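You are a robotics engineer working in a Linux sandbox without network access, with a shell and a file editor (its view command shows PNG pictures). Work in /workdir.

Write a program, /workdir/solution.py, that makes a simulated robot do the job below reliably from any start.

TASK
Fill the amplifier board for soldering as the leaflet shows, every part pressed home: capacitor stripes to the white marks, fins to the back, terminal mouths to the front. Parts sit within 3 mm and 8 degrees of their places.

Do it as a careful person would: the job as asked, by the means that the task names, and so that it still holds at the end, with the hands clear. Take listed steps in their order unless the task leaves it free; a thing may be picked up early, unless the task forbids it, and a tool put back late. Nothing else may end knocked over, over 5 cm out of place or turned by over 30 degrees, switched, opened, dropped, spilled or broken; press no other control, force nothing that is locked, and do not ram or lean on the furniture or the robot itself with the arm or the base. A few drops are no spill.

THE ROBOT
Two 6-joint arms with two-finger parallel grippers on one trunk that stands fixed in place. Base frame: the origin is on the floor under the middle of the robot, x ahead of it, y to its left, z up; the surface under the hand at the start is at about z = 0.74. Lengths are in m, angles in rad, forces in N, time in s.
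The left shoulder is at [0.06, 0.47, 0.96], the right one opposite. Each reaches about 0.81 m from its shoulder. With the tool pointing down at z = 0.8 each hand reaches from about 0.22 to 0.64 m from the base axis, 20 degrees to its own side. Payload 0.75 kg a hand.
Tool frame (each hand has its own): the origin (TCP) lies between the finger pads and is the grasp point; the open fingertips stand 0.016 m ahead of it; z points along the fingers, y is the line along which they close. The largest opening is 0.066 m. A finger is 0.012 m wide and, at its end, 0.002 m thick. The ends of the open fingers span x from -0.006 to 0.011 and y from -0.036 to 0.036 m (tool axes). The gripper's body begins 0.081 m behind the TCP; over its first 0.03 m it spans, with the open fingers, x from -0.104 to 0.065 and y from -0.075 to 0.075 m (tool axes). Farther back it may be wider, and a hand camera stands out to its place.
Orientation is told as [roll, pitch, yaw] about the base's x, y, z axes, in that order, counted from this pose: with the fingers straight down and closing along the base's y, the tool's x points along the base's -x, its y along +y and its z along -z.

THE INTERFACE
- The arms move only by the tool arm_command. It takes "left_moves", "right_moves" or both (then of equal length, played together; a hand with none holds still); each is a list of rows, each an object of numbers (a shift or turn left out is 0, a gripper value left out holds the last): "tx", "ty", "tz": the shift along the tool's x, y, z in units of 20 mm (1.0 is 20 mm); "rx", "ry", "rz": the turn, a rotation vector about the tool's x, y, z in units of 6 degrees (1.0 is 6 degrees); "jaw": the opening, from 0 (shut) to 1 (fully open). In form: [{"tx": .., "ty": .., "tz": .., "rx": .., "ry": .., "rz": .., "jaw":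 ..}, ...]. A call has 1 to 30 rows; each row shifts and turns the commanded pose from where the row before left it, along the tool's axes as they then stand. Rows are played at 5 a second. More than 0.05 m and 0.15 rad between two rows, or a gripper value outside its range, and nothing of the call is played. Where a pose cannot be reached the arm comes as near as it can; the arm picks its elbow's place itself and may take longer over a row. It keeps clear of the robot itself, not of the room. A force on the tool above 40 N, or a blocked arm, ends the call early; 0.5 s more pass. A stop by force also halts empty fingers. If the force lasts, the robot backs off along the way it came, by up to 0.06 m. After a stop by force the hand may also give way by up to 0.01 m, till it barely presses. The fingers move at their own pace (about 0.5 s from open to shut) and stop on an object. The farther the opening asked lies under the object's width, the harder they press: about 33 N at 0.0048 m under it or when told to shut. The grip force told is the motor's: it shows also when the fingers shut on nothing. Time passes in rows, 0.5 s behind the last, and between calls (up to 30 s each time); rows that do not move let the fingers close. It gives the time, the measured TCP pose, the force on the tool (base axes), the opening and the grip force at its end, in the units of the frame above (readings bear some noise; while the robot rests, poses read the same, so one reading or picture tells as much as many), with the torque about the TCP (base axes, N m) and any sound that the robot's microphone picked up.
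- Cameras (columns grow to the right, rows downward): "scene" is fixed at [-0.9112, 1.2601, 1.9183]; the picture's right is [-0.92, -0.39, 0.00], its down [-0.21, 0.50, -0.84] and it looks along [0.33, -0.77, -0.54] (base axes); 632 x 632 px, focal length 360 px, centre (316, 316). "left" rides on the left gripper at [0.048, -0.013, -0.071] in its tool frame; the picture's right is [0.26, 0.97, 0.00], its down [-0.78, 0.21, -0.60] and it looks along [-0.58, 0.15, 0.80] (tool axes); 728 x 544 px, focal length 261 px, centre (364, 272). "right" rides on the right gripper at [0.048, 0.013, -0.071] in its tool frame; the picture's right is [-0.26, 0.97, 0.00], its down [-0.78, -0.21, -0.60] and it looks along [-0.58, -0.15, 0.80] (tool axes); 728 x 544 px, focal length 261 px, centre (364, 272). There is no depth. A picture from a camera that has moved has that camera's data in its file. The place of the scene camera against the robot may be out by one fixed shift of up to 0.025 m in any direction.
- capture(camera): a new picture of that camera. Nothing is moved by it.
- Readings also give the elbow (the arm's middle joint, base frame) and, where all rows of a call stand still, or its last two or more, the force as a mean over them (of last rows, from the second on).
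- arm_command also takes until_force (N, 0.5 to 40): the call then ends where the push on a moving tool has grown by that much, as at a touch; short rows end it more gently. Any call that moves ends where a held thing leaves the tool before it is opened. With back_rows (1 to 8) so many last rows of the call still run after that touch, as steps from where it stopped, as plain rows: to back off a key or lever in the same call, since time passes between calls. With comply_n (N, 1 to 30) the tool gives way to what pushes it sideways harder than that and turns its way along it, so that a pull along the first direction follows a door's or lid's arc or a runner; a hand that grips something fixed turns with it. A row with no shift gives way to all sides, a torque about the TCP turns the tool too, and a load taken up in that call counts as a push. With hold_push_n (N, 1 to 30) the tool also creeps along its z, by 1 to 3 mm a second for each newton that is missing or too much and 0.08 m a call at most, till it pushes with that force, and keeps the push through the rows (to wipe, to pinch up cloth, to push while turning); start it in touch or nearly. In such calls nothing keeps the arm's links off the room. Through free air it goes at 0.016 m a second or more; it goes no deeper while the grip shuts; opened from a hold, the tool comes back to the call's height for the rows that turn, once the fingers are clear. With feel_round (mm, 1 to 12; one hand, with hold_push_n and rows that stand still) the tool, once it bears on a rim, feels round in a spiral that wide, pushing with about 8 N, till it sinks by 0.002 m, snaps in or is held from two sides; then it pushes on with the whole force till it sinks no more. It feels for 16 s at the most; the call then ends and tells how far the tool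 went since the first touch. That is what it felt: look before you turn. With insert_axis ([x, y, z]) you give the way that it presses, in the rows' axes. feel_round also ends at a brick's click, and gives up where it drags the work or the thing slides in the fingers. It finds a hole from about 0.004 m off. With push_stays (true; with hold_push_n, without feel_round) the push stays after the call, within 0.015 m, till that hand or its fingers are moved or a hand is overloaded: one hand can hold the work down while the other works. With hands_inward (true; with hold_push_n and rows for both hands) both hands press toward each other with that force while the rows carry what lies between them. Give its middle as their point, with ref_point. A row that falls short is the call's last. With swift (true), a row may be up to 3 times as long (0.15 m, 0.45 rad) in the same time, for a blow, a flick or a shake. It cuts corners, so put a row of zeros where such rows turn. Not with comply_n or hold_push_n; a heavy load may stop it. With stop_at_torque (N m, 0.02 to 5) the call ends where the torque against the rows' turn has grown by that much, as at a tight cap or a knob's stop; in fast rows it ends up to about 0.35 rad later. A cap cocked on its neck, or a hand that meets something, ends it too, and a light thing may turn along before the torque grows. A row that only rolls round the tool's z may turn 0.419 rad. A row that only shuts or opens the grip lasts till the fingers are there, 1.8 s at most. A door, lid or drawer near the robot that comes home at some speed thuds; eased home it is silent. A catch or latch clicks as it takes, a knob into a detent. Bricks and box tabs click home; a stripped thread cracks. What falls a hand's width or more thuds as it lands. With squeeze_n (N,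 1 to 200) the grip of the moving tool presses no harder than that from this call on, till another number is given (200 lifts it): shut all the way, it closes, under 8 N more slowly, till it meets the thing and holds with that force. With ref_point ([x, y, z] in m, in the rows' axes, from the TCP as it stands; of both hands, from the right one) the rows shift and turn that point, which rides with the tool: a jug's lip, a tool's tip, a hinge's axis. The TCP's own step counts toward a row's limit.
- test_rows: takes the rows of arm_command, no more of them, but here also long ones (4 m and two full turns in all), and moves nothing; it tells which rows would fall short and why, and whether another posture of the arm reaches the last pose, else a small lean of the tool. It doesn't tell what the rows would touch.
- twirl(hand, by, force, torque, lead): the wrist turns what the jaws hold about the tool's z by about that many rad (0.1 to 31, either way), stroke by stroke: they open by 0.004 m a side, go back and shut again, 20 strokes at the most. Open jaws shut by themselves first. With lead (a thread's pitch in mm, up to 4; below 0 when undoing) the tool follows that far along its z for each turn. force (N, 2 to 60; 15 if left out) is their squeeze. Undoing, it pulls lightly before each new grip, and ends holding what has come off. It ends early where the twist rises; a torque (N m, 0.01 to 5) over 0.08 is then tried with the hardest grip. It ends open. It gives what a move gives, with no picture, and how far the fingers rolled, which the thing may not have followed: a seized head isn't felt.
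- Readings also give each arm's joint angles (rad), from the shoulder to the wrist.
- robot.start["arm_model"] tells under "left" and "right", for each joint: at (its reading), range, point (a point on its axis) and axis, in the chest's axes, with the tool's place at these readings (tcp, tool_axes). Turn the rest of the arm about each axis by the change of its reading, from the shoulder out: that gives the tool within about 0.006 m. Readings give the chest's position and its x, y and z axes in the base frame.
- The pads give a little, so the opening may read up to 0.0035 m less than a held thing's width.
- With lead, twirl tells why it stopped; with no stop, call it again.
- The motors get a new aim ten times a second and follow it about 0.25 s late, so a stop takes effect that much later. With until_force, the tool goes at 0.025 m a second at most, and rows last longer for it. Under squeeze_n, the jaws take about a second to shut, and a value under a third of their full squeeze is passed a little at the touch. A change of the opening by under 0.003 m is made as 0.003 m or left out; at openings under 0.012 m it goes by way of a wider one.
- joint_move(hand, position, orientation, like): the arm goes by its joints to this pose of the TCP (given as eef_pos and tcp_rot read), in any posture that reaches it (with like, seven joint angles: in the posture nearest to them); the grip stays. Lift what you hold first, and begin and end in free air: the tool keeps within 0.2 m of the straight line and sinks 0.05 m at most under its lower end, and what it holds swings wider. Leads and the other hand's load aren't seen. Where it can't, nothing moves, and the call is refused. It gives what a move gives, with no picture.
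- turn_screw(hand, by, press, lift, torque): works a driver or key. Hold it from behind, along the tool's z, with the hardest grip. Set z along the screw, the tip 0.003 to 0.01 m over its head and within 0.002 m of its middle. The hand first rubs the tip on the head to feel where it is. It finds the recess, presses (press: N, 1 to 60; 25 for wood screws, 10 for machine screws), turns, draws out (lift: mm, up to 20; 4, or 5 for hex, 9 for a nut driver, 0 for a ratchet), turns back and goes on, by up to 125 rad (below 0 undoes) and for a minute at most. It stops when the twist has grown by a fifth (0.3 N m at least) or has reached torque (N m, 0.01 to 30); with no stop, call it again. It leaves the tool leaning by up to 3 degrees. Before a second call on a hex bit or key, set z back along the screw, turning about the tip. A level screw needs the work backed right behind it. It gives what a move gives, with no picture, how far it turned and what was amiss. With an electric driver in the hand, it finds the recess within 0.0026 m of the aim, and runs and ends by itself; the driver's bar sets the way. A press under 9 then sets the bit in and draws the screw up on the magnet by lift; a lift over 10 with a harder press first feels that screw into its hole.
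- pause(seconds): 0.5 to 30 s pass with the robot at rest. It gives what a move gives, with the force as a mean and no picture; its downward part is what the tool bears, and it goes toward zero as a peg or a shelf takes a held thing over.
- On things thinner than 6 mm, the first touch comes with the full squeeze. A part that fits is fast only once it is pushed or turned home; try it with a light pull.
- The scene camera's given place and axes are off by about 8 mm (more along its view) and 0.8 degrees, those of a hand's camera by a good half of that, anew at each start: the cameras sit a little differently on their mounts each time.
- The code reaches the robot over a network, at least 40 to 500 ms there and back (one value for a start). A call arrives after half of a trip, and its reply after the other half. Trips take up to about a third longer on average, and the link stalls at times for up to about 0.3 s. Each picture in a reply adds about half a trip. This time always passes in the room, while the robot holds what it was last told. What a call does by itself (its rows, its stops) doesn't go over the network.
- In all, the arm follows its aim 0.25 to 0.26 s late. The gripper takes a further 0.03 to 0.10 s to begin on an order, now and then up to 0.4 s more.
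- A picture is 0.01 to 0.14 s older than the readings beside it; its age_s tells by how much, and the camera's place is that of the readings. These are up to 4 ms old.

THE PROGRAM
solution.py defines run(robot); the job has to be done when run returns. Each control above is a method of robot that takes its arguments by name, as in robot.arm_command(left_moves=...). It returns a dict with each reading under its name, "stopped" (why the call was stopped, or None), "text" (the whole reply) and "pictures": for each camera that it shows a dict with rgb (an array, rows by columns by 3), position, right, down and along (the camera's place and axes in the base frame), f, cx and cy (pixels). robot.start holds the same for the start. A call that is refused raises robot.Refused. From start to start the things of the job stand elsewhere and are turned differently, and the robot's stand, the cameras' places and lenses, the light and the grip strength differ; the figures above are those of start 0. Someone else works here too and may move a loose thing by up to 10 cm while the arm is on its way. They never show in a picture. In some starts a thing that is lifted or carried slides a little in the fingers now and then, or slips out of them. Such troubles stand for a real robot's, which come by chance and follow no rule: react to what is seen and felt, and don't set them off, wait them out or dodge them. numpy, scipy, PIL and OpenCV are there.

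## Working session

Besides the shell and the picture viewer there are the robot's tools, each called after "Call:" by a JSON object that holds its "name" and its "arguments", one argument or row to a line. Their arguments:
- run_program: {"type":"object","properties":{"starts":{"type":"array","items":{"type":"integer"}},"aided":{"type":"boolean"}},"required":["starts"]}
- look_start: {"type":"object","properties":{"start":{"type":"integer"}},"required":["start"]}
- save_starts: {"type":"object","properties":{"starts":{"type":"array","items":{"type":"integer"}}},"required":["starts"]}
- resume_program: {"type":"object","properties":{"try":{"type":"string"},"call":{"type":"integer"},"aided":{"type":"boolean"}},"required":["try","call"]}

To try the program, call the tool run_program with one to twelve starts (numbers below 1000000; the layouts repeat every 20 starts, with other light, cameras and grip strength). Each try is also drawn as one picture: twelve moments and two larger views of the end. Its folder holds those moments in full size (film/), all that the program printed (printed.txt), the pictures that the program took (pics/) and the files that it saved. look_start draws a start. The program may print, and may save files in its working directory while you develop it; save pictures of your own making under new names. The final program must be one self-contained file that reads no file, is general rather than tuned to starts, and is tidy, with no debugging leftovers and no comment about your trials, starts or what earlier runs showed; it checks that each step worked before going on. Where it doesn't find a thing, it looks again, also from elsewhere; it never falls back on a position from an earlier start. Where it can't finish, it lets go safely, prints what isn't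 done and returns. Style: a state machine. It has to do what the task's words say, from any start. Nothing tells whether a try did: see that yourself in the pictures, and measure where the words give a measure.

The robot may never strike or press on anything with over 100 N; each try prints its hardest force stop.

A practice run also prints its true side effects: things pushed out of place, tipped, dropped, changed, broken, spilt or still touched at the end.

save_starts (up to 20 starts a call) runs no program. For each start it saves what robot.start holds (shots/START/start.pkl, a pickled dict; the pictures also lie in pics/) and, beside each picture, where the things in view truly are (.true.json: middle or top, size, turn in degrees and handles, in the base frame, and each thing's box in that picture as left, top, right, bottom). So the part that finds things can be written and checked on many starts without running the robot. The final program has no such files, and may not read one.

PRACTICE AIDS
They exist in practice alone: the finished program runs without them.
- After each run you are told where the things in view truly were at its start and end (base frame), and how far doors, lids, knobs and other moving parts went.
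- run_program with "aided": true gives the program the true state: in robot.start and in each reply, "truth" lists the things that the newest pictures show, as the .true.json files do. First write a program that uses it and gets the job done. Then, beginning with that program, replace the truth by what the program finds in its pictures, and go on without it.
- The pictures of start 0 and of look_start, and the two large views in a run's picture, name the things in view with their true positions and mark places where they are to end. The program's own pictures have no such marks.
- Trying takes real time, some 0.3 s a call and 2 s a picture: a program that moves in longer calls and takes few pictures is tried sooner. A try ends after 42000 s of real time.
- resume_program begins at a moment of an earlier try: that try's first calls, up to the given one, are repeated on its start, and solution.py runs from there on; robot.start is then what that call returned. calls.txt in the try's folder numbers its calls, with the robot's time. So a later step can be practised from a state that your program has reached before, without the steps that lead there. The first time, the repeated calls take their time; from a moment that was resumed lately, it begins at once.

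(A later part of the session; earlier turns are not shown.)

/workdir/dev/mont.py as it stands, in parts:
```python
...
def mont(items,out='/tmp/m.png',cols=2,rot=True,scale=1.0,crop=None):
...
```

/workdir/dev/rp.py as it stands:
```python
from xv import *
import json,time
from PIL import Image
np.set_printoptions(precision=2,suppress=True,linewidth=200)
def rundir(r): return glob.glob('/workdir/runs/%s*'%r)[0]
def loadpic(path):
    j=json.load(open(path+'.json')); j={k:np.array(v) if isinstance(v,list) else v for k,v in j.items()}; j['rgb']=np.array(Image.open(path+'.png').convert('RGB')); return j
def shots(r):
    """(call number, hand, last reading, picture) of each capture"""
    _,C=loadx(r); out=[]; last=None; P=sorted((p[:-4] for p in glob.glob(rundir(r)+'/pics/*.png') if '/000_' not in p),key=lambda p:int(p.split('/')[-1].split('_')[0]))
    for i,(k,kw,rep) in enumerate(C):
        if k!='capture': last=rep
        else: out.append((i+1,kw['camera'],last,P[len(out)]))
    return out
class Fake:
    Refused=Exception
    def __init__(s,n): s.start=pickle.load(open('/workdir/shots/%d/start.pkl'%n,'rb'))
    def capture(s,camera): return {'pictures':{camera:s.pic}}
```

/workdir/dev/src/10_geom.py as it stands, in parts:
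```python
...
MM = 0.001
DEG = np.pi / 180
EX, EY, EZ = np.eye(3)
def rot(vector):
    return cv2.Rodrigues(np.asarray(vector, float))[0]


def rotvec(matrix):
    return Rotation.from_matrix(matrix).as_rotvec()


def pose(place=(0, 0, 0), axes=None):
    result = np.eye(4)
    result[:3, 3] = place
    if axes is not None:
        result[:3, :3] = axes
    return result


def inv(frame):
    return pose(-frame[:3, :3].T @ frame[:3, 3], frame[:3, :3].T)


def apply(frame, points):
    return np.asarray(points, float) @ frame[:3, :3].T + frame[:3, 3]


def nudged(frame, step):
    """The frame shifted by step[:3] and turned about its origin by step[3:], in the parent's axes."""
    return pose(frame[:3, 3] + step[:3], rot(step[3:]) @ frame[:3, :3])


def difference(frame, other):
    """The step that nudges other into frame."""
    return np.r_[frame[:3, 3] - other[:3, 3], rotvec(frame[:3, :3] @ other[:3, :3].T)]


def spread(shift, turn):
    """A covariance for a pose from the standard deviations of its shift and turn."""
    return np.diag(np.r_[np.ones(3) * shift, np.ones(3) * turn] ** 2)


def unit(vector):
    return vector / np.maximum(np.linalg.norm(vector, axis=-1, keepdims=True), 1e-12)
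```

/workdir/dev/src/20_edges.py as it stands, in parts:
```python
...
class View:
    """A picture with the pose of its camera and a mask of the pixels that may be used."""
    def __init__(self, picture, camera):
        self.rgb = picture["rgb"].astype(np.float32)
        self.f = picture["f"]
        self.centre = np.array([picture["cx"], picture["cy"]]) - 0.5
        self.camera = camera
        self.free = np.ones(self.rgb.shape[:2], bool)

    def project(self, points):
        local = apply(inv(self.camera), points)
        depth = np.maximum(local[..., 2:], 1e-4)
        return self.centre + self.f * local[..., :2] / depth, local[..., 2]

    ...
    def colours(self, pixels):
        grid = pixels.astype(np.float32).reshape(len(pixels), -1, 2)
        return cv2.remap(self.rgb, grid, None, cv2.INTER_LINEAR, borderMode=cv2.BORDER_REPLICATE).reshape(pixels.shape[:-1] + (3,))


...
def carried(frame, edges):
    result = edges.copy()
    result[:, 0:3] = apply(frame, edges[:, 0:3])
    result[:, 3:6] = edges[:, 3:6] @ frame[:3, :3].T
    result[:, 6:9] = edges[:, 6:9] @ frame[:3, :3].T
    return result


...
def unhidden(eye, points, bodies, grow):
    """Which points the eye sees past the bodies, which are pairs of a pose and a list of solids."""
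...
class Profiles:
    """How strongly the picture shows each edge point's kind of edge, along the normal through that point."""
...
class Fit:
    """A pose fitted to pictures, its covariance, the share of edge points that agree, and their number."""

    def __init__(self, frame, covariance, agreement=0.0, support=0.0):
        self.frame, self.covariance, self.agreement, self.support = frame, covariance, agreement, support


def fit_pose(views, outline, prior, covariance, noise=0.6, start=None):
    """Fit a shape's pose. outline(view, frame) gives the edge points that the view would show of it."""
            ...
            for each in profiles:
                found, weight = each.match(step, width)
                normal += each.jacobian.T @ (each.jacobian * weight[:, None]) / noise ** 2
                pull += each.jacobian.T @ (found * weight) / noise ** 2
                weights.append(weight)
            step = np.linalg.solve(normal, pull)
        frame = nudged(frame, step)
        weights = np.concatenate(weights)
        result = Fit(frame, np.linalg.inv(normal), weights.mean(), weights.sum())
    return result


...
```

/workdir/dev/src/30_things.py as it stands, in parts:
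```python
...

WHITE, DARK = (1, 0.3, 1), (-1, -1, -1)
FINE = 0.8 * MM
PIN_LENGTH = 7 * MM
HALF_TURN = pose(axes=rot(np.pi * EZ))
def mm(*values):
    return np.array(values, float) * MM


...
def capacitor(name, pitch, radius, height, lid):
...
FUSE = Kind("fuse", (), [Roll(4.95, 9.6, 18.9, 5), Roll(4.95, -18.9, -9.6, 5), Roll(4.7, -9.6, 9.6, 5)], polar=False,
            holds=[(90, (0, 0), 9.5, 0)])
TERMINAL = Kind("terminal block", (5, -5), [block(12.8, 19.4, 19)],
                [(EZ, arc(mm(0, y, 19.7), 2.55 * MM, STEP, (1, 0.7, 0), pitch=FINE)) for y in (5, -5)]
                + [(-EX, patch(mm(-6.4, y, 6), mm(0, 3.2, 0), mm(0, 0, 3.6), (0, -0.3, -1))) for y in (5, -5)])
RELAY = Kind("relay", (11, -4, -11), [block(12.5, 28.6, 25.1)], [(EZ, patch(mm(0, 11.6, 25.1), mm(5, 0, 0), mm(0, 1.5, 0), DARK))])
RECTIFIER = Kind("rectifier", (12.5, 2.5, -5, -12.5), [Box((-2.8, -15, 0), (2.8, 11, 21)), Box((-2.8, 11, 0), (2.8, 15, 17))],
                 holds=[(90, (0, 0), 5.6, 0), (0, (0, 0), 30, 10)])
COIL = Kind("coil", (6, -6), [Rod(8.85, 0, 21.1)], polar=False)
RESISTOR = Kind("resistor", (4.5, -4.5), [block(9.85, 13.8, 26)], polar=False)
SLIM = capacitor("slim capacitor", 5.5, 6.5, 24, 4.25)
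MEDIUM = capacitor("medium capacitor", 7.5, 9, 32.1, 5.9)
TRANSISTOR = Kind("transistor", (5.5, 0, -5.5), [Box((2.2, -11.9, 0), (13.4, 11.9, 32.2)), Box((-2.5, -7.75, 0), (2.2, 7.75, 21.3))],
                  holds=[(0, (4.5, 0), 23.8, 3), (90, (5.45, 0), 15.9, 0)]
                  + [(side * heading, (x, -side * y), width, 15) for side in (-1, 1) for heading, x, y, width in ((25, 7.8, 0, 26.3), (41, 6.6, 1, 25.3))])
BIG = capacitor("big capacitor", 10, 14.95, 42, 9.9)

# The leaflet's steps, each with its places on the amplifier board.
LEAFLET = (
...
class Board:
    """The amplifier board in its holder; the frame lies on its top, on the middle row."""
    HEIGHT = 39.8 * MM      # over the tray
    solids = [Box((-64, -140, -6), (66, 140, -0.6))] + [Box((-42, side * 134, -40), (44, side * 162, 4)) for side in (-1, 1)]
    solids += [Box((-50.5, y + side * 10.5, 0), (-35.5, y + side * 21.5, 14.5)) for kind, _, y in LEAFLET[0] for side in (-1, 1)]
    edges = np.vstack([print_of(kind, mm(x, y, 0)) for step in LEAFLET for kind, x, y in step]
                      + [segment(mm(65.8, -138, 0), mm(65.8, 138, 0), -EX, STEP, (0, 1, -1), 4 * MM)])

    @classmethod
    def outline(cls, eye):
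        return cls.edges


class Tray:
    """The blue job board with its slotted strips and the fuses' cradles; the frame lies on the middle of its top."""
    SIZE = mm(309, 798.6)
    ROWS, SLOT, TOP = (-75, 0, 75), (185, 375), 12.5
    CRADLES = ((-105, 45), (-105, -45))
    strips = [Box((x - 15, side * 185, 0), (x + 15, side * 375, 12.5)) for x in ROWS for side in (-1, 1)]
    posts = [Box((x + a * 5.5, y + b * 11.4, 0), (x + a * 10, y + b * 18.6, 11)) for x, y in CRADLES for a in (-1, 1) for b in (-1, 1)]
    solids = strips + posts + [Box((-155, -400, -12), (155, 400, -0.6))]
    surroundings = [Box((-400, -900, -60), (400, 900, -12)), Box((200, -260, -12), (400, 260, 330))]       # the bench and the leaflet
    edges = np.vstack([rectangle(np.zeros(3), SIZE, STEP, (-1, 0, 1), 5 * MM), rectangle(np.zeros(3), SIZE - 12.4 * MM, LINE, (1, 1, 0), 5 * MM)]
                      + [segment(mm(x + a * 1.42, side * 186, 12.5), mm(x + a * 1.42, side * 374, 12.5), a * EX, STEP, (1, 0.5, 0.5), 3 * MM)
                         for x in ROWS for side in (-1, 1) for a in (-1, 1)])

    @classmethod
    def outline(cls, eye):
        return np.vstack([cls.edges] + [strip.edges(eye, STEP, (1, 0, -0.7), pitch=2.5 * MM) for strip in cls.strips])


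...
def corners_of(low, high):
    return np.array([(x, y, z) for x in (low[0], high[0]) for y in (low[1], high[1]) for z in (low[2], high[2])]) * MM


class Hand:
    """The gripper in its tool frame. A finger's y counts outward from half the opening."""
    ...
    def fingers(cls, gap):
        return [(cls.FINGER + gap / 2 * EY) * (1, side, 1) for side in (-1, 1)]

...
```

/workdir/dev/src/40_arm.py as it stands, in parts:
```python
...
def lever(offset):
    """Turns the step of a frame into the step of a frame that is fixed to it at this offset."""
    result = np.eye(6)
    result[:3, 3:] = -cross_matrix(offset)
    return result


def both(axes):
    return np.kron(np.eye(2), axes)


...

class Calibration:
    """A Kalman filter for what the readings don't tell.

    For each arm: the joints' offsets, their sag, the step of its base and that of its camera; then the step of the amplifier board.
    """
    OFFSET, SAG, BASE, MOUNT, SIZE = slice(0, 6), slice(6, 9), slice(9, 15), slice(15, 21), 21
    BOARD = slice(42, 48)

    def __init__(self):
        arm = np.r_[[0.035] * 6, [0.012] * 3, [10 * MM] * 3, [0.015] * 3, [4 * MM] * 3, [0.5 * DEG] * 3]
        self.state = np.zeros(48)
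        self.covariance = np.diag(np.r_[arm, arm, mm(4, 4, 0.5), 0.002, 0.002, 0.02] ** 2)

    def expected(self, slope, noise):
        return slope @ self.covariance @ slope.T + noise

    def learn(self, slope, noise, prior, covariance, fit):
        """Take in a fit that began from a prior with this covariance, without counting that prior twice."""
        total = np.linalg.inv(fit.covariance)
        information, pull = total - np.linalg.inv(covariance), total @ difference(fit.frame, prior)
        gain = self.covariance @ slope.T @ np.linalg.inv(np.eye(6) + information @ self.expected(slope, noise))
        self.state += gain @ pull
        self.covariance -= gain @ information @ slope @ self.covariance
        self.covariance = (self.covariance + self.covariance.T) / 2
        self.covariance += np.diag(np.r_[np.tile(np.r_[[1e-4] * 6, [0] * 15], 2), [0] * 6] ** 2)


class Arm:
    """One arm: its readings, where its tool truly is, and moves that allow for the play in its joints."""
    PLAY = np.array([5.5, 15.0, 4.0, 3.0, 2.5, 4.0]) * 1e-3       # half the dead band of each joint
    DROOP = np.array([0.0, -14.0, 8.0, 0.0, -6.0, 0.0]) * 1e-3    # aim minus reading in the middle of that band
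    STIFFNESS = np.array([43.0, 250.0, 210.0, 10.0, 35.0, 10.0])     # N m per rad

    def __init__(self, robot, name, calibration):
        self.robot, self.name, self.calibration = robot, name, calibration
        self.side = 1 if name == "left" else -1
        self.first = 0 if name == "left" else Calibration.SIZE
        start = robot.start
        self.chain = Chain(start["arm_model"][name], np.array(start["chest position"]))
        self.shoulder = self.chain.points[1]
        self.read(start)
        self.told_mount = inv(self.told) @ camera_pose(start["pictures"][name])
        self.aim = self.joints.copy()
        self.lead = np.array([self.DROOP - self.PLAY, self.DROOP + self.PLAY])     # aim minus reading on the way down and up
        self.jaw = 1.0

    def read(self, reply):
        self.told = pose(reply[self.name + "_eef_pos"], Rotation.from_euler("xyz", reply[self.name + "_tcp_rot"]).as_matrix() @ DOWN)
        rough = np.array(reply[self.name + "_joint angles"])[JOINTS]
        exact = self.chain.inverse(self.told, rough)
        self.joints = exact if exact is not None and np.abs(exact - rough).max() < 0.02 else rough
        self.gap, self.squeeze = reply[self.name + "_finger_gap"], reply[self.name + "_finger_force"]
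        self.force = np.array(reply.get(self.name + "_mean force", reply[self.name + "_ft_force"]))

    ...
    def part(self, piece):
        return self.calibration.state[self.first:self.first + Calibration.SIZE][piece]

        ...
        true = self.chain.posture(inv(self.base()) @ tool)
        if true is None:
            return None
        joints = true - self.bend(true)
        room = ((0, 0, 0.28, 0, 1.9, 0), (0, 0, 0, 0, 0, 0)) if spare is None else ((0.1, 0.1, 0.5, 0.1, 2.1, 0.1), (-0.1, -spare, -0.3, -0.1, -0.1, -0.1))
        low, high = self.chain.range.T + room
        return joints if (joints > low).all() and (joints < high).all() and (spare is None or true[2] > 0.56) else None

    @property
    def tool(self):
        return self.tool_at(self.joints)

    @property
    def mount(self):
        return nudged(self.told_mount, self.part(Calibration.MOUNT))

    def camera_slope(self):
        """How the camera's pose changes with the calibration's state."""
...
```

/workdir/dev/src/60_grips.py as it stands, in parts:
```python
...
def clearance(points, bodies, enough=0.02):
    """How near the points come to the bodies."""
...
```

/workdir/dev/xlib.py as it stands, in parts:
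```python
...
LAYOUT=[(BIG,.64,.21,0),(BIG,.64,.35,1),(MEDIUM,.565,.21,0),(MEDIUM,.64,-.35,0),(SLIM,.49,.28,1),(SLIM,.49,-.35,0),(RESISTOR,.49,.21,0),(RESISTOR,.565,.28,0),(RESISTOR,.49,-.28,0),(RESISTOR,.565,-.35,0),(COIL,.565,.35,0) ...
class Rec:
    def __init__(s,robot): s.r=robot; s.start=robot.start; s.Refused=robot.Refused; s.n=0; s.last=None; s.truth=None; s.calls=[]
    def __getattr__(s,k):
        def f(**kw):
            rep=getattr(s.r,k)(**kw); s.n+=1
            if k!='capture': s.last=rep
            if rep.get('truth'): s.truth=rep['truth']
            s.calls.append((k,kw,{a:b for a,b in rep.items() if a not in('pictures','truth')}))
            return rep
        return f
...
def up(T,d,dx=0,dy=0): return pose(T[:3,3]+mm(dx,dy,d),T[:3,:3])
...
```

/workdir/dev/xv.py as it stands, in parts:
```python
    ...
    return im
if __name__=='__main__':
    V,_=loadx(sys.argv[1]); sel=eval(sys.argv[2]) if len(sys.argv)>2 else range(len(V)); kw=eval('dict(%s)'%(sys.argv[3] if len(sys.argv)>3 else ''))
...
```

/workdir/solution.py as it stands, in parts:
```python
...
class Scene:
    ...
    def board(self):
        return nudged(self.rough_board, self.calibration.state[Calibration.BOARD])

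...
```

View /tmp/m.png

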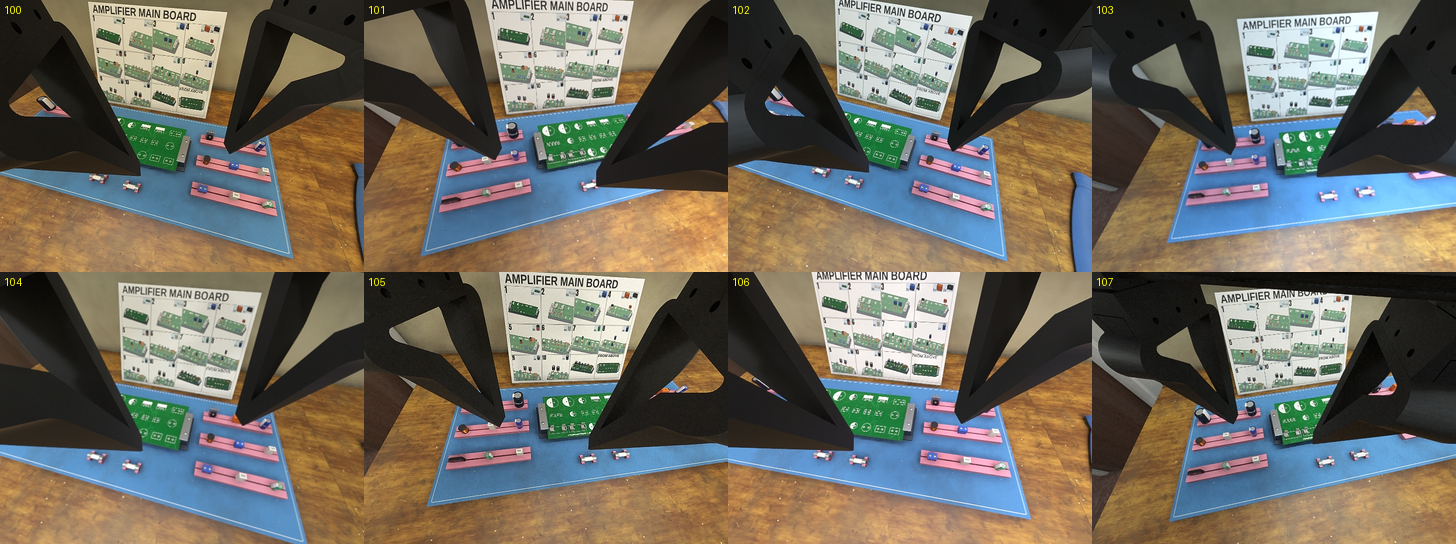

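```bash
cd /workdir/dev && mkdir -p old && cp -r src old/src3 && python3 - <<'E'
s=open('src/40_arm.py').read()
a=s.index('class Calibration:'); b=s.index('class Arm:')
s=s[:a]+'''class Calibration:
    """A Kalman filter for what the readings don't tell.

    For each arm: the joints' offsets, their sag, the step of its base and that of its camera; then the steps of the tray and the board.
    """
    OFFSET, SAG, BASE, MOUNT, SIZE = slice(0, 6), slice(6, 9), slice(9, 15), slice(15, 21), 21
    TRAY, BOARD = slice(42, 48), slice(48, 54)

    def __init__(self):
        arm = np.r_[[0.035] * 6, [0.012] * 3, [6 * MM] * 3, [0.01] * 3, [4 * MM] * 3, [0.5 * DEG] * 3]
        fixture = np.r_[0, 0, 0.3 * MM, 0.002, 0.002, 0]
        self.state = np.zeros(54)
        self.covariance = np.diag(np.r_[arm, arm, fixture, fixture] ** 2)
        heights = [self.TRAY.start + 2, self.BOARD.start + 2]
        self.covariance[np.ix_(heights, heights)] += (8 * MM) ** 2

    def expected(self, slope, noise):
        return slope @ self.covariance @ slope.T + noise

    def doubt(self, first, deviations):
        index = first + np.arange(len(deviations))
        self.covariance[index, index] += np.square(deviations)

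    def learn(self, slope, noise, information, pull):
        gain = self.covariance @ slope.T @ np.linalg.inv(np.eye(6) + information @ self.expected(slope, noise))
        self.state += gain @ pull
        self.covariance -= gain @ information @ slope @ self.covariance
        self.covariance = (self.covariance + self.covariance.T) / 2

    def learn_fit(self, slope, noise, prior, covariance, fit):
        """Take in a fit that began from a prior with this covariance, without counting that prior twice."""
        total = np.linalg.inv(fit.covariance)
        self.learn(slope, noise, total - np.linalg.inv(covariance), total @ difference(fit.frame, prior))


'''+s[b:]
s=s.replace("np.array([43.0, 250.0, 210.0, 10.0, 35.0, 10.0])","np.array([78.0, 230.0, 200.0, 52.0, 80.0, 10.0])")
s=s.replace("        self.aim = self.joints.copy()\n        self.lead","        self.aim, self.last_look = self.joints.copy(), self.joints.copy()\n        self.lead")
s=s.replace('''    @property
    def mount(self):''','''    frame = tool

    @property
    def mount(self):''')
open('src/40_arm.py','w').write(s)
s=open('src/30_things.py').read()
s=s.replace('''BIG = capacitor("big capacitor", 10, 14.95, 42, 9.9)
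''','''BIG = capacitor("big capacitor", 10, 14.95, 42, 9.9)
PINNED = (TERMINAL, RELAY, RECTIFIER, COIL, RESISTOR, SLIM, MEDIUM, TRANSISTOR, BIG)
''')
s=s.replace('''    HEIGHT = 39.8 * MM      # over the tray
''','''    LEVEL = BENCH + 51.8 * MM
    PATCHES = ((GREEN, (-90, -165), (90, 165), -1), (GREEN, (-65, -140), (65, 140), 1))
''')
s=s.replace('''    SIZE = mm(309, 798.6)
''','''    LEVEL = BENCH + 12 * MM
    SIZE = mm(309, 798.6)
''')
s=s.replace('''    CRADLES = ((-105, 45), (-105, -45))
''','''    CRADLES = ((-105, 45), (-105, -45))
    PATCHES = ((BLUE, (-185, -430), (185, 430), -0.5), (BLUE, (-155, -400), (155, 400), 0.3), (PINK, (-155, -400), (155, 400), -1),
               *((PINK, (x - 15, side * 280 - 95), (x + 15, side * 280 + 95), 3) for x in ROWS for side in (-1, 1)))
''')
s=s.replace('''WHITE, DARK = (1, 0.3, 1), (-1, -1, -1)
''','''BENCH = 0.74
WHITE, DARK = (1, 0.3, 1), (-1, -1, -1)
GREEN, BLUE, PINK = range(3)
''')
open('src/30_things.py','w').write(s)
E
cat > src/50_sight.py <<'E'


# ---------------------------------------------------------------- seeing

READING_NOISE = spread(0.2 * MM, 0.8e-3)
CHANCE = 0.3        # the share of edge points that agree with a picture by chance


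def tints(rgb):
    """How clearly colours are the board's green, the tray's blue and the strips' pink, each from 0 to 1."""
    red, green, blue = np.moveaxis(rgb / (rgb.sum(-1, keepdims=True) + 30), -1, 0)
    excess = (green - np.maximum(red, blue) - 0.02, blue - np.maximum(red, green) - 0.02, np.minimum(red - green - 0.04, blue - green + 0.01))
    return np.clip(np.array(excess) / 0.04, 0, 1)


def find_by_colour(view, shape):
    """The rough pose of a flat shape whose front faces the robot, or None where too little of it shows."""
    cell, half = 4 * MM, 120
    xs, ys = np.arange(0.15, 0.95, cell), np.arange(-0.75, 0.75, cell)
    plane = np.stack([*np.meshgrid(xs, ys, indexing="ij"), np.full((len(xs), len(ys)), shape.LEVEL)], -1)
    maps = (tints(view.colours(view.project(plane)[0])) * view.usable(plane)).astype(np.float32)
    model = np.zeros((3, 2 * half + 1, 2 * half + 1), np.float32)
    for tint, low, high, weight in shape.PATCHES:
        (x0, y0), (x1, y1) = np.rint(mm(low, high) / cell).astype(int) + half
        model[tint, x0:x1 + 1, y0:y1 + 1] = weight
    best, found = 0.12 * np.maximum(model, 0).sum(), None
    for yaw in range(-60, 61, 3):
        turn = cv2.getRotationMatrix2D((half, half), yaw, 1)
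        score = sum(cv2.filter2D(seen, -1, cv2.warpAffine(wanted, turn, wanted.shape), borderType=cv2.BORDER_CONSTANT)
                    for seen, wanted in zip(maps, model) if wanted.any())
        if score.max() > best:
            best, found = score.max(), pose(plane[np.unravel_index(score.argmax(), score.shape)], rot(yaw * DEG * EZ))
    return found


class Fixture:
    """The tray or the amplifier board: a rough pose, and a step from it that the calibration holds."""

    def __init__(self, shape, calibration, columns):
        self.shape, self.calibration, self.columns = shape, calibration, columns
        self.rough, self.lost = None, True

    @property
    def frame(self):
        return nudged(self.rough, self.calibration.state[self.columns])

    def doubt(self, shift, turn):
        """It may have slid by about this much."""
        self.calibration.doubt(self.columns.start, (shift, shift, 0, 0, 0, turn))

    def restart(self, rough):
        self.rough, self.lost = rough, False
        self.calibration.state[self.columns.start + np.array([0, 1, 5])] = 0
        self.doubt(40 * MM, 6 * DEG)


class Part:
    """A part, with its pose relative to its holder: the tray, an arm or the board."""

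    def __init__(self, kind, holder, where):
        self.kind = kind
        self.give(holder, where)

    def give(self, holder, where):
        self.holder, self.relative = holder, inv(holder.frame) @ where

    @property
    def where(self):
        return self.holder.frame @ self.relative


class Scene:
    """What is known of the bench, and the looks that keep it up to date."""

    def __init__(self, robot):
        self.robot, self.calibration = robot, Calibration()
        self.arms = [Arm(robot, name, self.calibration) for name in ("left", "right")]
        self.tray, self.board = Fixture(Tray, self.calibration, Calibration.TRAY), Fixture(Board, self.calibration, Calibration.BOARD)
        self.parts = []

    def fixtures(self):
        return [(fixture.frame, fixture.shape.solids) for fixture in (self.tray, self.board) if fixture.rough is not None]

    def bodies(self, without=None):
        return [(part.where, part.kind.solids) for part in self.parts if part is not without]

    def obstacles(self, without=None):
        around = [] if self.tray.rough is None else [(self.tray.frame, Tray.surroundings)]
        return self.bodies(without) + self.fixtures() + around

    def snapshot(self, arm, fingers=False):
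        """Take a picture with this hand's camera and mask the fingers in it."""
        picture = self.robot.capture(camera=arm.name)["pictures"][arm.name]
        self.calibration.doubt(arm.first, 2e-4 + 2e-3 * np.abs(arm.joints - arm.last_look))
        arm.last_look = arm.joints
        if fingers:
            self.fit_fingers(arm, picture)
        view = View(picture, arm.tool @ arm.mount)
        mask = np.zeros(view.free.shape, np.uint8)
        for finger in Hand.fingers(arm.gap):
            pixels = view.project(apply(arm.tool, finger))[0]
            cv2.fillConvexPoly(mask, cv2.convexHull(np.clip(pixels, -3000, 3000).astype(np.int32)), 1)
        view.free = cv2.dilate(mask, np.ones((7, 7), np.uint8)) == 0
        return view

    def fit_fingers(self, arm, picture):
        """Learn from the fingers how the camera sits on the hand."""
        view, mount = View(picture, arm.mount), arm.mount
        slope = np.zeros((6, len(self.calibration.state)))
        slope[:, arm.first:arm.first + Calibration.SIZE][:, Calibration.MOUNT] = -np.eye(6)
        noise, pivot = spread(0.4 * MM, 0.3 * DEG), pose(mount[:3, 3])
        covariance = self.calibration.expected(slope, noise)

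        def outline(view, frame):
            edges = carried(frame @ inv(pivot), Hand.outline(arm.gap))
            return edges[view.usable(edges[:, 0:3])]

        fit = fit_pose([view], outline, pivot, covariance)
        if fit.agreement > 0.4:
            self.calibration.learn_fit(slope, noise, pivot, covariance, fit)

    def slope(self, arm, fixture, point):
        """How the calibration's state moves a fixture against the camera, as the step of a frame at this point."""
        slope = -lever(point - (arm.tool @ arm.mount)[:3, 3]) @ arm.camera_slope()
        slope[:, fixture.columns] = lever(point - fixture.frame[:3, 3])
        return slope

    def fit_fixture(self, arm, view, fixture):
        """Learn from a fixture where it and the camera are. Returns whether it fits, or None where too little of it is in view."""
        view.camera = arm.tool @ arm.mount
        eye = view.camera[:3, 3]
        slope, pivot = self.slope(arm, fixture, eye), pose(eye)
        covariance = 2 * self.calibration.expected(slope, 2 * READING_NOISE)
        edges = carried(fixture.frame, fixture.shape.outline(apply(inv(fixture.frame), eye)))
        edges = edges[np.linalg.norm(edges[:, 0:3] - eye, axis=1) < 0.45]
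        edges = edges[view.usable(edges[:, 0:3])]
        edges = edges[unhidden(eye, edges[:, 0:3], self.fixtures(), -0.2 * MM) & unhidden(eye, edges[:, 0:3], self.bodies(), 0.7 * MM)]

        def outline(view, moved):
            rows = carried(moved @ inv(pivot), edges)
            return rows[view.usable(rows[:, 0:3])]

        view.fits[fixture] = fit = fit_pose([view], outline, pivot, covariance)
        if fit.count < 100:
            return None
        if fit.agreement > 0.45:
            self.calibration.learn_fit(slope, READING_NOISE, pivot, covariance, fit)
            view.camera = arm.tool @ arm.mount
        return fit.agreement > 0.45

    def look(self, arm, fingers=False):
        """Take a picture and learn from the fixtures in it. Returns the view."""
        view = self.snapshot(arm, fingers)
        at_strips = abs(apply(inv(self.tray.frame), arm.tool[:3, 3])[1]) > 0.16
        near, far = (self.tray, self.board) if at_strips else (self.board, self.tray)
        self.fit_fixture(arm, view, far)
        if self.fit_fixture(arm, view, near) is False:
            near.doubt(6 * MM, 2 * DEG)
            near.lost = self.fit_fixture(arm, view, near) is False
        return view

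    def survey(self, arm):
        """Find both fixtures by their colours from high up. Returns whether their edges confirm it."""
        view = self.snapshot(arm, fingers=True)
        for fixture in (self.tray, self.board):
            view.camera = arm.tool @ arm.mount
            rough = find_by_colour(view, fixture.shape)
            if rough is None:
                return False
            if fixture.lost:
                fixture.restart(rough)
            ray = unit(rough[:3, 3] - view.camera[:3, 3])
            doubt = spread(10 * MM, np.array([1, 1, 2.5 * DEG]))
            doubt[:3, :3] += np.outer(ray, ray) * (30 * MM) ** 2
            information = np.linalg.inv(doubt)
            before = self.calibration.state.copy(), self.calibration.covariance.copy()
            self.calibration.learn(self.slope(arm, fixture, rough[:3, 3]), READING_NOISE, information, information @ difference(rough, fixture.frame))
            fixture.lost = not self.fit_fixture(arm, view, fixture)
            if fixture.lost:
                self.calibration.state, self.calibration.covariance = before
                return False
        return True

    def outline_of(self, kind, others):
        def outline(view, frame):
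            eye = view.camera[:3, 3]
            edges = carried(frame, kind.outline(apply(inv(frame), eye)))
            edges = edges[view.usable(edges[:, 0:3])]
            return edges[unhidden(eye, edges[:, 0:3], others, -0.5 * MM)]

        return outline

    def fit_part(self, views, kind, prior, covariance, without=None):
        """Fit a part's pose; the covariance is in the part's own axes."""
        others = [body for body in self.bodies(without) if np.linalg.norm(body[0][:3, 3] - prior[:3, 3]) < 0.09] + self.fixtures()
        turn = both(prior[:3, :3])
        return fit_pose(views, self.outline_of(kind, others), prior, turn @ covariance @ turn.T)

    def covered(self, views, seats):
        """Which seats in a slot are in view but show the strip's pink in none of the views."""
        seen, free = np.zeros((2, len(seats)), bool)
        beside = apply(self.tray.frame, seats[:, None] + mm((-2.4, 0, 0), (2.4, 0, 0)))
        for view in views:
            usable = view.usable(beside).all(1)
            seen |= usable
            free |= usable & (tints(view.colours(view.project(beside)[0]))[PINK].min(1) > 0.5)
        return seen & ~free

    def scan(self, views, seat, kinds):
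        """The best fit of any of the kinds, either way round, within 8 mm of a seat along its slot."""
        frame = self.tray.frame @ pose(seat)
        views = sorted((view for view in views if view.usable(apply(frame, corners_of((-8, -15, 0), (8, 15, 25)))).mean() > 0.7),
                       key=lambda view: np.linalg.norm(view.camera[:3, 3] - frame[:3, 3]))[:2]
        steps = np.outer(np.arange(-8, 8.1, 0.5) * MM, np.r_[frame[:3, 1], 0, 0, 0])
        guesses = []
        for kind in kinds if views else ():
            for start in (frame, frame @ HALF_TURN)[:1 + kind.polar]:
                outlines = [(view, self.outline_of(kind, [])(view, start)) for view in views]
                score = sum(Profiles(view, edges, frame[:3, 3], 24).score(steps, 1.0) for view, edges in outlines if len(edges) > 3)
                guesses.append((np.max(score), kind, nudged(start, steps[np.argmax(score)])))
        guesses.sort(key=lambda guess: -guess[0])
        fits = [(kind, self.fit_part(views, kind, start, STANDING)) for _, kind, start in guesses[:4]]
        self.last_fits = fits
        return max(fits, key=lambda pair: pair[1].evidence, default=None)

    def take_stock(self, views, side):
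        """Add the parts that the views show on this side of the tray and that aren't known yet."""
        found = [self.scan(views, mm(x, y, Tray.CRADLE_SEAT), [FUSE]) for x, y in Tray.CRADLES if y * side > 0]
        for x in Tray.ROWS:
            seats = np.array([mm(x, side * y, Tray.TOP) for y in np.arange(*Tray.SLOT, 2)])
            runs = ndimage.label(ndimage.binary_opening(self.covered(views, seats), np.ones(3)))[0]
            for (run,) in ndimage.find_objects(runs):
                count = max(1, (run.stop - run.start - 2) // 7)
                found += [self.scan(views, piece.mean(0), PINNED) for piece in np.array_split(seats[run], count)]
        for kind, fit in sorted(filter(None, found), key=lambda pair: -pair[1].evidence):
            middle = apply(fit.frame, [kind.height / 2 * EZ])
            if fit.agreement > 0.42 and clearance(middle, self.bodies()) > 8 * MM:
                self.parts.append(Part(kind, self.tray, fit.frame))
                self.parts[-1].fit = fit
E
python3 - <<'E'
s=open('/workdir/dev/src/20_edges.py').read()
s=s.replace('''    """A pose fitted to pictures, its covariance, the share of edge points that agree, and their number."""

    def __init__(self, frame, covariance, agreement=0.0, support=0.0):
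        self.frame, self.covariance, self.agreement, self.support = frame, covariance, agreement, support
''','''    """A pose fitted to pictures, its covariance, the number of edge points in view, and the share of them that agree."""
    CHANCE = 0.3

    def __init__(self, frame, covariance, count=0, agreement=0.0):
        self.frame, self.covariance, self.count, self.agreement = frame, covariance, count, agreement
        self.evidence = count * (agreement - self.CHANCE)
''').replace("weights.mean(), weights.sum())","len(weights), weights.mean())")
s=s.replace("        self.free = np.ones(self.rgb.shape[:2], bool)\n","        self.free = np.ones(self.rgb.shape[:2], bool)\n        self.fits = {}\n")
open('/workdir/dev/src/20_edges.py','w').write(s)
s=open('/workdir/dev/src/50_sight.py').read()
s=s.replace("CHANCE = 0.3        # the share of edge points that agree with a picture by chance\n","STANDING = spread(mm(0.6, 1.5, 0.3), np.array([0.7, 0.7, 2.5]) * DEG)     # how well the pose of a part in its slot is known\n")
open('/workdir/dev/src/50_sight.py','w').write(s)
s=open('/workdir/dev/src/30_things.py').read()
s=s.replace("    CRADLES = ((-105, 45), (-105, -45))\n","    CRADLES, CRADLE_SEAT = ((-105, 45), (-105, -45)), 6.4\n")
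open('/workdir/dev/src/30_things.py','w').write(s)
E
cat > rp2.py <<'E'
from rp import *
exec(open('xlib.py').read().split('class Rec')[0])
TRUE=[(k,np.array([x-.565,y]),f) for k,x,y,f in LAYOUT]
def replay(r,verbose=True):
    rob=Fake(2); rob.start=pickle.load(open(rundir(r)+'/start.pkl','rb')); sc=Scene(rob); S=shots(r); out=[]
    for i,(n,h,rep,p) in enumerate(S):
        a=sc.arms[h=='right']; a.read(rep); rob.pic=loadpic(p); c=a.tool; t=time.time()
        if i%11==0: ok=sc.survey(a); views=[]; print(r,h,'survey',ok,sc.tray.frame[:3,3]*1e3,sc.board.rough is not None and (inv(sc.tray.frame)@sc.board.frame)[:3,3]*1e3,round(time.time()-t,1)); continue
        v=sc.look(a,i%11<7); d=apply(a.tool,Hand.PAD)-apply(c,Hand.PAD); views.append(v)
        out.append(np.linalg.norm(d)*1e3)
        if verbose: print('  ',n,d*1e3,[(round(float(f.agreement),2),f.count) for f in v.fits.values()])
        if i%11==10: t=time.time(); sc.take_stock(views[2:4]+views[-4:],a.side); print('  stock',round(time.time()-t,1),'moves',np.array(out).round(1)); out=[]
    bad=0
    for p in sc.parts:
        k,xy,f=min(TRUE,key=lambda t:np.linalg.norm(t[1]-p.relative[:2,3])); flip=p.relative[0,0]<0
        ok=k is p.kind and (not k.polar or flip==bool(f))
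        if verbose or not ok: print('  ',p.kind.name,'OK' if ok else 'WRONG '+k.name,(p.relative[:2,3]-xy)*1e3,round(p.fit.agreement,2),round(p.fit.evidence))
    print('  parts',len(sc.parts),'min agreement',min((round(float(p.fit.agreement),2),p.kind.name) for p in sc.parts))
    return sc
if __name__=='__main__':
    for s in sys.argv[2:]: replay('018_start'+s,int(sys.argv[1]))
E
python3 rp2.py 1 100
```

```text
018_start100 left survey False [575.33  11.17 752.51] [12.89 38.15 39.81] 0.9
   6 [ 5.15  4.07 -3.29] [(0.2, 892), (0.67, 1089)]
   8 [4.26 7.08 4.41] [(0.57, 680), (0.21, 774)]
   10 [1.46 2.3  1.81] [(0.48, 641), (0.29, 932)]
   12 [-1.9  -1.44 -0.46] [(0.57, 383), (0.23, 1028)]
   14 [0.56 0.64 0.62] [(0.69, 526), (0.22, 904)]
   16 [0.16 0.79 0.08] [(0.0, 0), (0.61, 1097)]
   18 [1.03 3.86 0.24] [(0.1, 96), (0.66, 1150)]
   20 [ 0.39 -0.17  0.1 ] [(0.12, 32), (0.69, 1105)]
   22 [0.06 0.32 0.24] [(0.15, 39), (0.7, 860)]
   24 [1.   2.64 0.05] [(0.08, 246), (0.7, 975)]
  stock 8.6 moves [7.3 9.4 3.3 2.4 1.1 0.8 4.  0.4 0.4 2.8]
018_start100 right survey False [566.43   8.5  753.38] [ 10.78 -62.64  39.79] 0.8
   29 [-0.72 -0.5   1.04] [(0.1, 878), (0.74, 873)]
   31 [ 1.13 -0.43  0.86] [(0.62, 465), (0.15, 777)]
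   33 [0.16 0.3  1.24] [(0.56, 609), (0.29, 677)]
   35 [ 0.03 -0.25 -0.6 ] [(0.66, 337), (0.2, 916)]
   37 [0.24 0.32 0.36] [(0.72, 399), (0.13, 1000)]
   39 [-0.31 -0.84  0.16] [(0.01, 17), (0.74, 844)]
   41 [-0.49 -0.63 -0.05] [(0.11, 131), (0.7, 1043)]
   43 [ 0.18  0.14 -0.02] [(0.19, 72), (0.7, 1017)]
   45 [-0.13 -0.19  0.19] [(0.19, 31), (0.7, 738)]
   47 [0.08 0.22 0.06] [(0.08, 221), (0.68, 833)]
  stock 8.3 moves [1.4 1.5 1.3 0.7 0.5 0.9 0.8 0.2 0.3 0.2]
   slim capacitor OK [-1.6  -2.38] 0.74 75
   resistor OK [-1.92 -2.13] 0.64 63
   big capacitor OK [0.46 0.1 ] 0.46 53
   coil OK [-0.76 -2.61] 0.57 37
   slim capacitor OK [-0.16 -0.01] 0.73 82
   relay OK [ 0.57 -0.14] 0.68 81
   medium capacitor OK [-0.31  0.33] 0.71 80
   terminal block WRONG terminal block [-0.18  0.39] 0.62 79
   terminal block WRONG terminal block [ 0.06 -0.08] 0.59 73
   transistor OK [0.44 0.1 ] 0.6 66
   resistor OK [-0.15 -0.08] 0.7 60
   resistor OK [-0.22 -0.09] 0.65 52
   fuse OK [0.03 1.01] 0.64 45
  parts 13 min agreement (0.46, 'big capacitor')
```

```bash
cd /workdir/dev && python3 - <<'E'
s=open('src/50_sight.py').read()
s=s.replace('''    maps = (tints(view.colours(view.project(plane)[0])) * view.usable(plane)).astype(np.float32)
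    model = np.zeros((3, 2 * half + 1, 2 * half + 1), np.float32)
''','''    maps = (np.vstack([tints(view.colours(view.project(plane)[0])), np.ones((1, len(xs), len(ys)))]) * view.usable(plane)).astype(np.float32)
    model = np.zeros((4, 2 * half + 1, 2 * half + 1), np.float32)
''').replace('''    best, found = 0.12 * np.maximum(model, 0).sum(), None
''','''    best, found = 0.08 * np.maximum(model, 0).sum(), None
    model[3] = -0.3 * np.maximum(model, 0).sum(0)       # what is in view and lacks its colour counts against a pose
''')
open('src/50_sight.py','w').write(s)
E
python3 rp2.py 0 100 101 102 103 104 105 106 107 2>&1 | cut -c1-150
```

```text
Traceback (most recent call last):
  File "/workdir/dev/rp2.py", line 21, in <module>
    for s in sys.argv[2:]: replay('018_start'+s,int(sys.argv[1]))
                           ~~~~~~^^^^^^^^^^^^^^^^^^^^^^^^^^^^^^^^
  File "/workdir/dev/rp2.py", line 8, in replay
    if i%11==0: ok=sc.survey(a); views=[]; print(r,h,'survey',ok,sc.tray.frame[:3,3]*1e3,sc.board.rough is not None and (inv(sc.tray.frame)@sc.board.f
                                                                 ^^^^^^^^^^^^^
  File "/workdir/dev/src/50_sight.py", line 46, in frame
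    return nudged(self.rough, self.calibration.state[self.columns])
  File "/workdir/dev/src/10_geom.py", line 34, in nudged
    return pose(frame[:3, 3] + step[:3], rot(step[3:]) @ frame[:3, :3])
                ~~~~~^^^^^^^
TypeError: 'NoneType' object is not subscriptable
```

```bash
cd /workdir/dev && cat > t1.py <<'E'
from rp import *
for s in range(100,108):
  r='018_start%d'%s; rob=Fake(2); rob.start=pickle.load(open(rundir(r)+'/start.pkl','rb')); sc=Scene(rob); S=shots(r)
  for i in (0,11):
    n,h,rep,p=S[i]; a=sc.arms[h=='right']; a.read(rep); rob.pic=loadpic(p); v=sc.snapshot(a,True); o=[]
    for sh in (Tray,Board):
        f=find_by_colour(v,sh); o.append(None if f is None else (f[:2,3]*1e3,round(rotvec(f[:3,:3])[2]/DEG)))
    print(s,h,o)
    if s==100 and i==0: mont([('t',(np.moveaxis(tints(v.rgb),0,-1)[...,[2,0,1]]*255*v.free[...,None]).astype(np.uint8)),('',v.rgb.astype(np.uint8))])
E
python3 t1.py
```

```text
100 left [None, (array([582.,   2.]), 6)]
100 right [None, (array([582.,  -6.]), -3)]
101 left [(array([586.,  22.]), 0), (array([594.,  14.]), 0)]
101 right [(array([570.,  18.]), 0), (array([582.,  14.]), -3)]
102 left [(array([570., -10.]), 0), (array([586., -10.]), 3)]
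102 right [(array([582.,   6.]), -6), (array([598.,   6.]), -9)]
103 left [(array([542.,  -6.]), -6), (array([554., -10.]), -6)]
103 right [(array([594., -14.]), -6), (array([598., -10.]), -6)]
104 left [(array([546.,   6.]), -3), (array([554.,   2.]), -3)]
104 right [(array([550., -14.]), 0), (array([570., -10.]), -3)]
105 left [(array([578.,  18.]), -3), (array([582.,   2.]), -3)]
105 right [(array([570., -14.]), 3), (array([574.,  -2.]), 3)]
106 left [(array([578.,  18.]), 0), (array([578.,  10.]), 0)]
106 right [(array([570., -34.]), 3), (array([590.,  -6.]), 0)]
107 left [(array([562.,  -6.]), 0), (array([562.,  -2.]), 0)]
107 right [(array([554.,  18.]), 0), (array([574.,  14.]), -3)]
```

View /tmp/m.png

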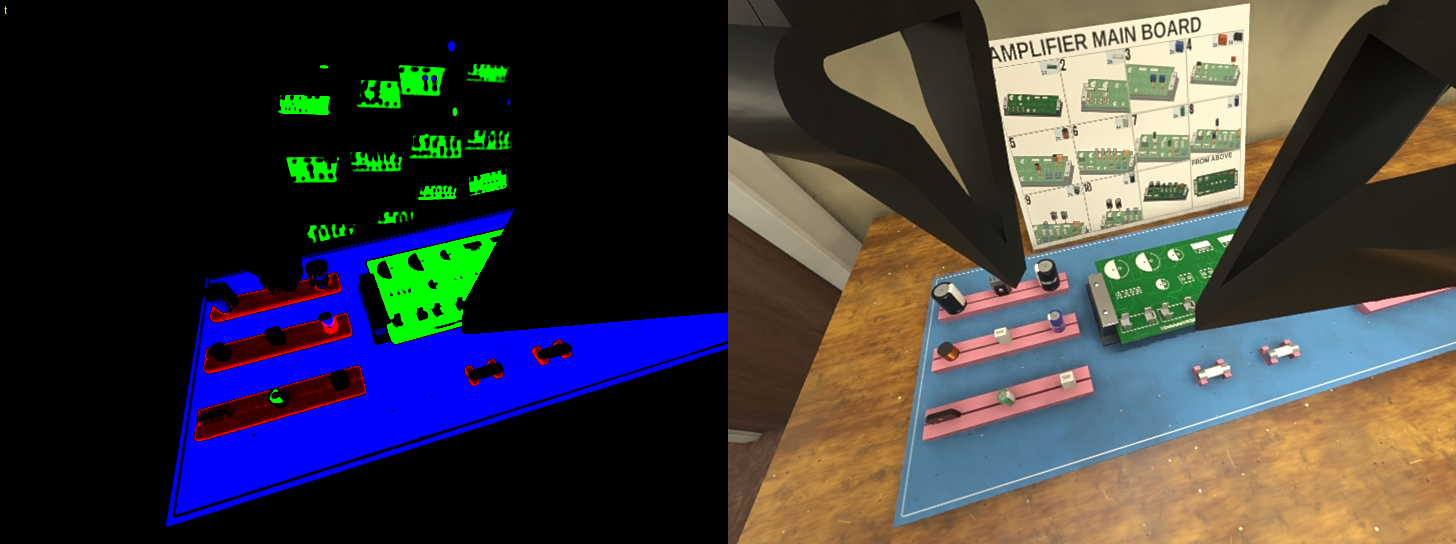

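```bash
cd /workdir/dev && sed -i 's/blue - green + 0.01/blue - green + 0.065/' src/50_sight.py && python3 rp2.py 0 100 101 102 103 104 105 106 107 2>&1 | cut -c1-150 | grep -v survey.True
```

```text
  stock 1.6 moves [8.8 4.8 3.5 1.3 1.8 0.4 2.  0.7 0.3 1.7]
  stock 1.8 moves [1.6 0.8 1.  0.9 0.6 0.5 0.3 0.3 0.2 0.2]
   terminal block WRONG terminal block [-0.28  0.18] 0.62 89
   terminal block WRONG terminal block [ 0.08 -0.04] 0.59 74
  parts 16 min agreement (0.44, 'resistor')
  stock 1.7 moves [16.4 10.7  3.4  2.2  0.8  0.4  0.3  0.6  1.3  0.9]
  stock 1.5 moves [4.9 2.3 2.4 0.8 0.1 0.2 0.3 0.2 0.6 0.3]
   terminal block WRONG terminal block [-0.28  0.04] 0.6 79
  parts 16 min agreement (0.43, 'terminal block')
  stock 1.8 moves [ 2.3  5.1  2.8 30.8  5.5  4.2  0.5  0.7  0.4  0.7]
  stock 1.7 moves [7.3 4.7 3.5 1.3 1.2 0.6 0.2 0.3 0.9 0.6]
   terminal block WRONG terminal block [0.08 0.13] 0.54 57
  parts 17 min agreement (0.46, 'coil')
  stock 1.6 moves [16.8  6.4  5.9  5.3  2.9  5.6  2.3  0.8  0.9  0.5]
  stock 2.4 moves [8.4 4.5 1.2 1.  1.4 0.7 0.2 0.9 0.4 0.4]
   terminal block WRONG terminal block [ 0.05 -0.02] 0.53 60
   terminal block WRONG terminal block [-0.81 -0.49] 0.48 56
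  parts 17 min agreement (0.47, 'transistor')
  stock 1.6 moves [4.6 4.1 1.  1.3 2.1 1.1 2.5 1.4 1.3 4.4]
  stock 1.9 moves [5.9 4.6 2.9 2.1 2.8 2.1 1.3 1.5 1.  0.9]
  parts 8 min agreement (0.43, 'medium capacitor')
  stock 1.6 moves [20.   8.8  1.6  1.   1.5  2.4  1.1  0.7  1.3  0.4]
  stock 1.8 moves [4.9 5.1 1.1 0.9 0.4 1.1 0.5 0.4 0.3 0.4]
   terminal block WRONG terminal block [0.04 0.04] 0.59 81
  parts 16 min agreement (0.45, 'coil')
  stock 1.6 moves [ 4.5 10.4  6.1  8.5  1.2  1.6  1.6  0.6  1.3  1.3]
  stock 1.7 moves [10.7  7.1  5.8  0.   0.   0.3  7.2  0.9  2.3  0.3]
   terminal block WRONG terminal block [-0.18 -0.07] 0.47 42
   terminal block WRONG terminal block [-0.18 -0.01] 0.44 31
  parts 16 min agreement (0.43, 'slim capacitor')
  stock 2.5 moves [ 6.   9.  28.3  9.6  2.6 13.7  3.7  1.7  1.   0.9]
  stock 1.8 moves [8.7 6.3 2.1 0.8 1.3 0.4 0.1 0.8 1.  0.5]
  parts 17 min agreement (0.44, 'rectifier')
```

```bash
cd /workdir/dev && python3 rp2.py 1 104 107 2>&1 | cut -c1-150 | grep -v ' OK '
```

```text
018_start104 left survey True [568.01  -1.08 755.97] [ 9.17  0.03 39.71] 1.2
   6 [-2.86 -3.51  0.47] [(0.88, 637), (0.7, 1099)]
   8 [ 0.85  3.92 -0.72] [(0.62, 855), (0.86, 625)]
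   10 [ 0.04 -0.51  0.82] [(0.59, 609), (0.87, 1086)]
   12 [-0.67 -0.19 -1.14] [(0.81, 291), (0.8, 936)]
   14 [1.65 0.06 1.25] [(0.72, 517), (0.79, 804)]
   16 [0.14 1.12 0.2 ] [(0.0, 0), (0.7, 997)]
   18 [0.77 2.36 0.36] [(0.97, 68), (0.66, 1148)]
   20 [0.12 1.4  0.05] [(0.65, 13), (0.71, 1045)]
   22 [ 0.31  1.22 -0.04] [(0.72, 6), (0.69, 847)]
   24 [ 1.56  4.14 -0.24] [(0.91, 220), (0.69, 953)]
  stock 1.7 moves [4.6 4.1 1.  1.3 2.1 1.1 2.5 1.4 1.3 4.4]
018_start104 right survey True [571.68   4.1  757.17] [ 9.12 -0.01 39.71] 1.2
   29 [ 1.84 -3.28  4.51] [(0.84, 514), (0.61, 1010)]
   31 [3.   2.1  2.82] [(0.64, 645), (0.8, 616)]
   33 [-2.01  2.1  -0.18] [(0.49, 527), (0.36, 912)]
   35 [-1.1   1.67 -0.58] [(0.7, 244), (0.75, 933)]
   37 [-0.08  2.17  1.72] [(0.68, 495), (0.71, 870)]
   39 [ 0.19 -2.13 -0.16] [(0.0, 0), (0.67, 885)]
   41 [-1.2  -0.39 -0.01] [(0.88, 92), (0.61, 1161)]
   43 [-1.35 -0.58  0.24] [(0.0, 0), (0.63, 1012)]
   45 [-0.08  0.98  0.17] [(0.0, 0), (0.6, 751)]
   47 [-0.25 -0.81  0.09] [(0.87, 73), (0.62, 845)]
  stock 1.8 moves [5.9 4.6 2.9 2.1 2.8 2.1 1.3 1.5 1.  0.9]
  parts 8 min agreement (0.43, 'medium capacitor')
018_start107 left survey True [568.01   5.04 751.07] [ 9.17  0.76 39.67] 1.2
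   6 [-3.48 -4.85 -0.21] [(0.87, 623), (0.72, 1068)]
   8 [-6.89 -3.91 -4.16] [(0.66, 770), (0.85, 639)]
   10 [-18.47 -21.38   0.22] [(0.57, 620), (0.86, 1053)]
   12 [-8.5  -4.19  1.66] [(0.73, 302), (0.81, 962)]
   14 [ 2.37 -1.03  0.09] [(0.71, 526), (0.8, 772)]
   16 [ 7.86 11.22  0.21] [(0.0, 0), (0.59, 1014)]
   18 [-2.43  2.26 -1.72] [(0.16, 52), (0.58, 1136)]
   20 [-0.92  1.32 -0.61] [(0.0, 0), (0.56, 1053)]
   22 [0.37 0.02 0.9 ] [(0.0, 0), (0.57, 826)]
   24 [ 0.08 -0.18  0.84] [(0.36, 199), (0.62, 947)]
  stock 2.3 moves [ 6.   9.  28.3  9.6  2.6 13.7  3.7  1.7  1.   0.9]
018_start107 right survey True [557.56 -18.77 750.  ] [ 9.18  0.3  39.72] 1.2
   29 [ 5.84 -1.7  -6.21] [(0.86, 586), (0.67, 1034)]
   31 [ 4.22 -2.03  4.29] [(0.63, 720), (0.84, 590)]
   33 [ 1.03 -0.32  1.83] [(0.72, 365), (0.84, 953)]
   35 [-0.56 -0.06 -0.62] [(0.79, 237), (0.78, 901)]
   37 [0.47 0.61 1.04] [(0.72, 513), (0.76, 862)]
   39 [-0.21 -0.24 -0.24] [(0.0, 0), (0.71, 965)]
   41 [ 0.1  -0.03 -0.01] [(0.92, 132), (0.64, 1144)]
   43 [-0.68 -0.29 -0.17] [(0.0, 0), (0.66, 1009)]
   45 [ 0.51 -0.05  0.89] [(0.97, 6), (0.64, 796)]
   47 [-0.11 -0.17  0.45] [(0.87, 129), (0.64, 941)]
  stock 1.9 moves [8.7 6.3 2.1 0.8 1.3 0.4 0.1 0.8 1.  0.5]
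  parts 17 min agreement (0.44, 'rectifier')
```

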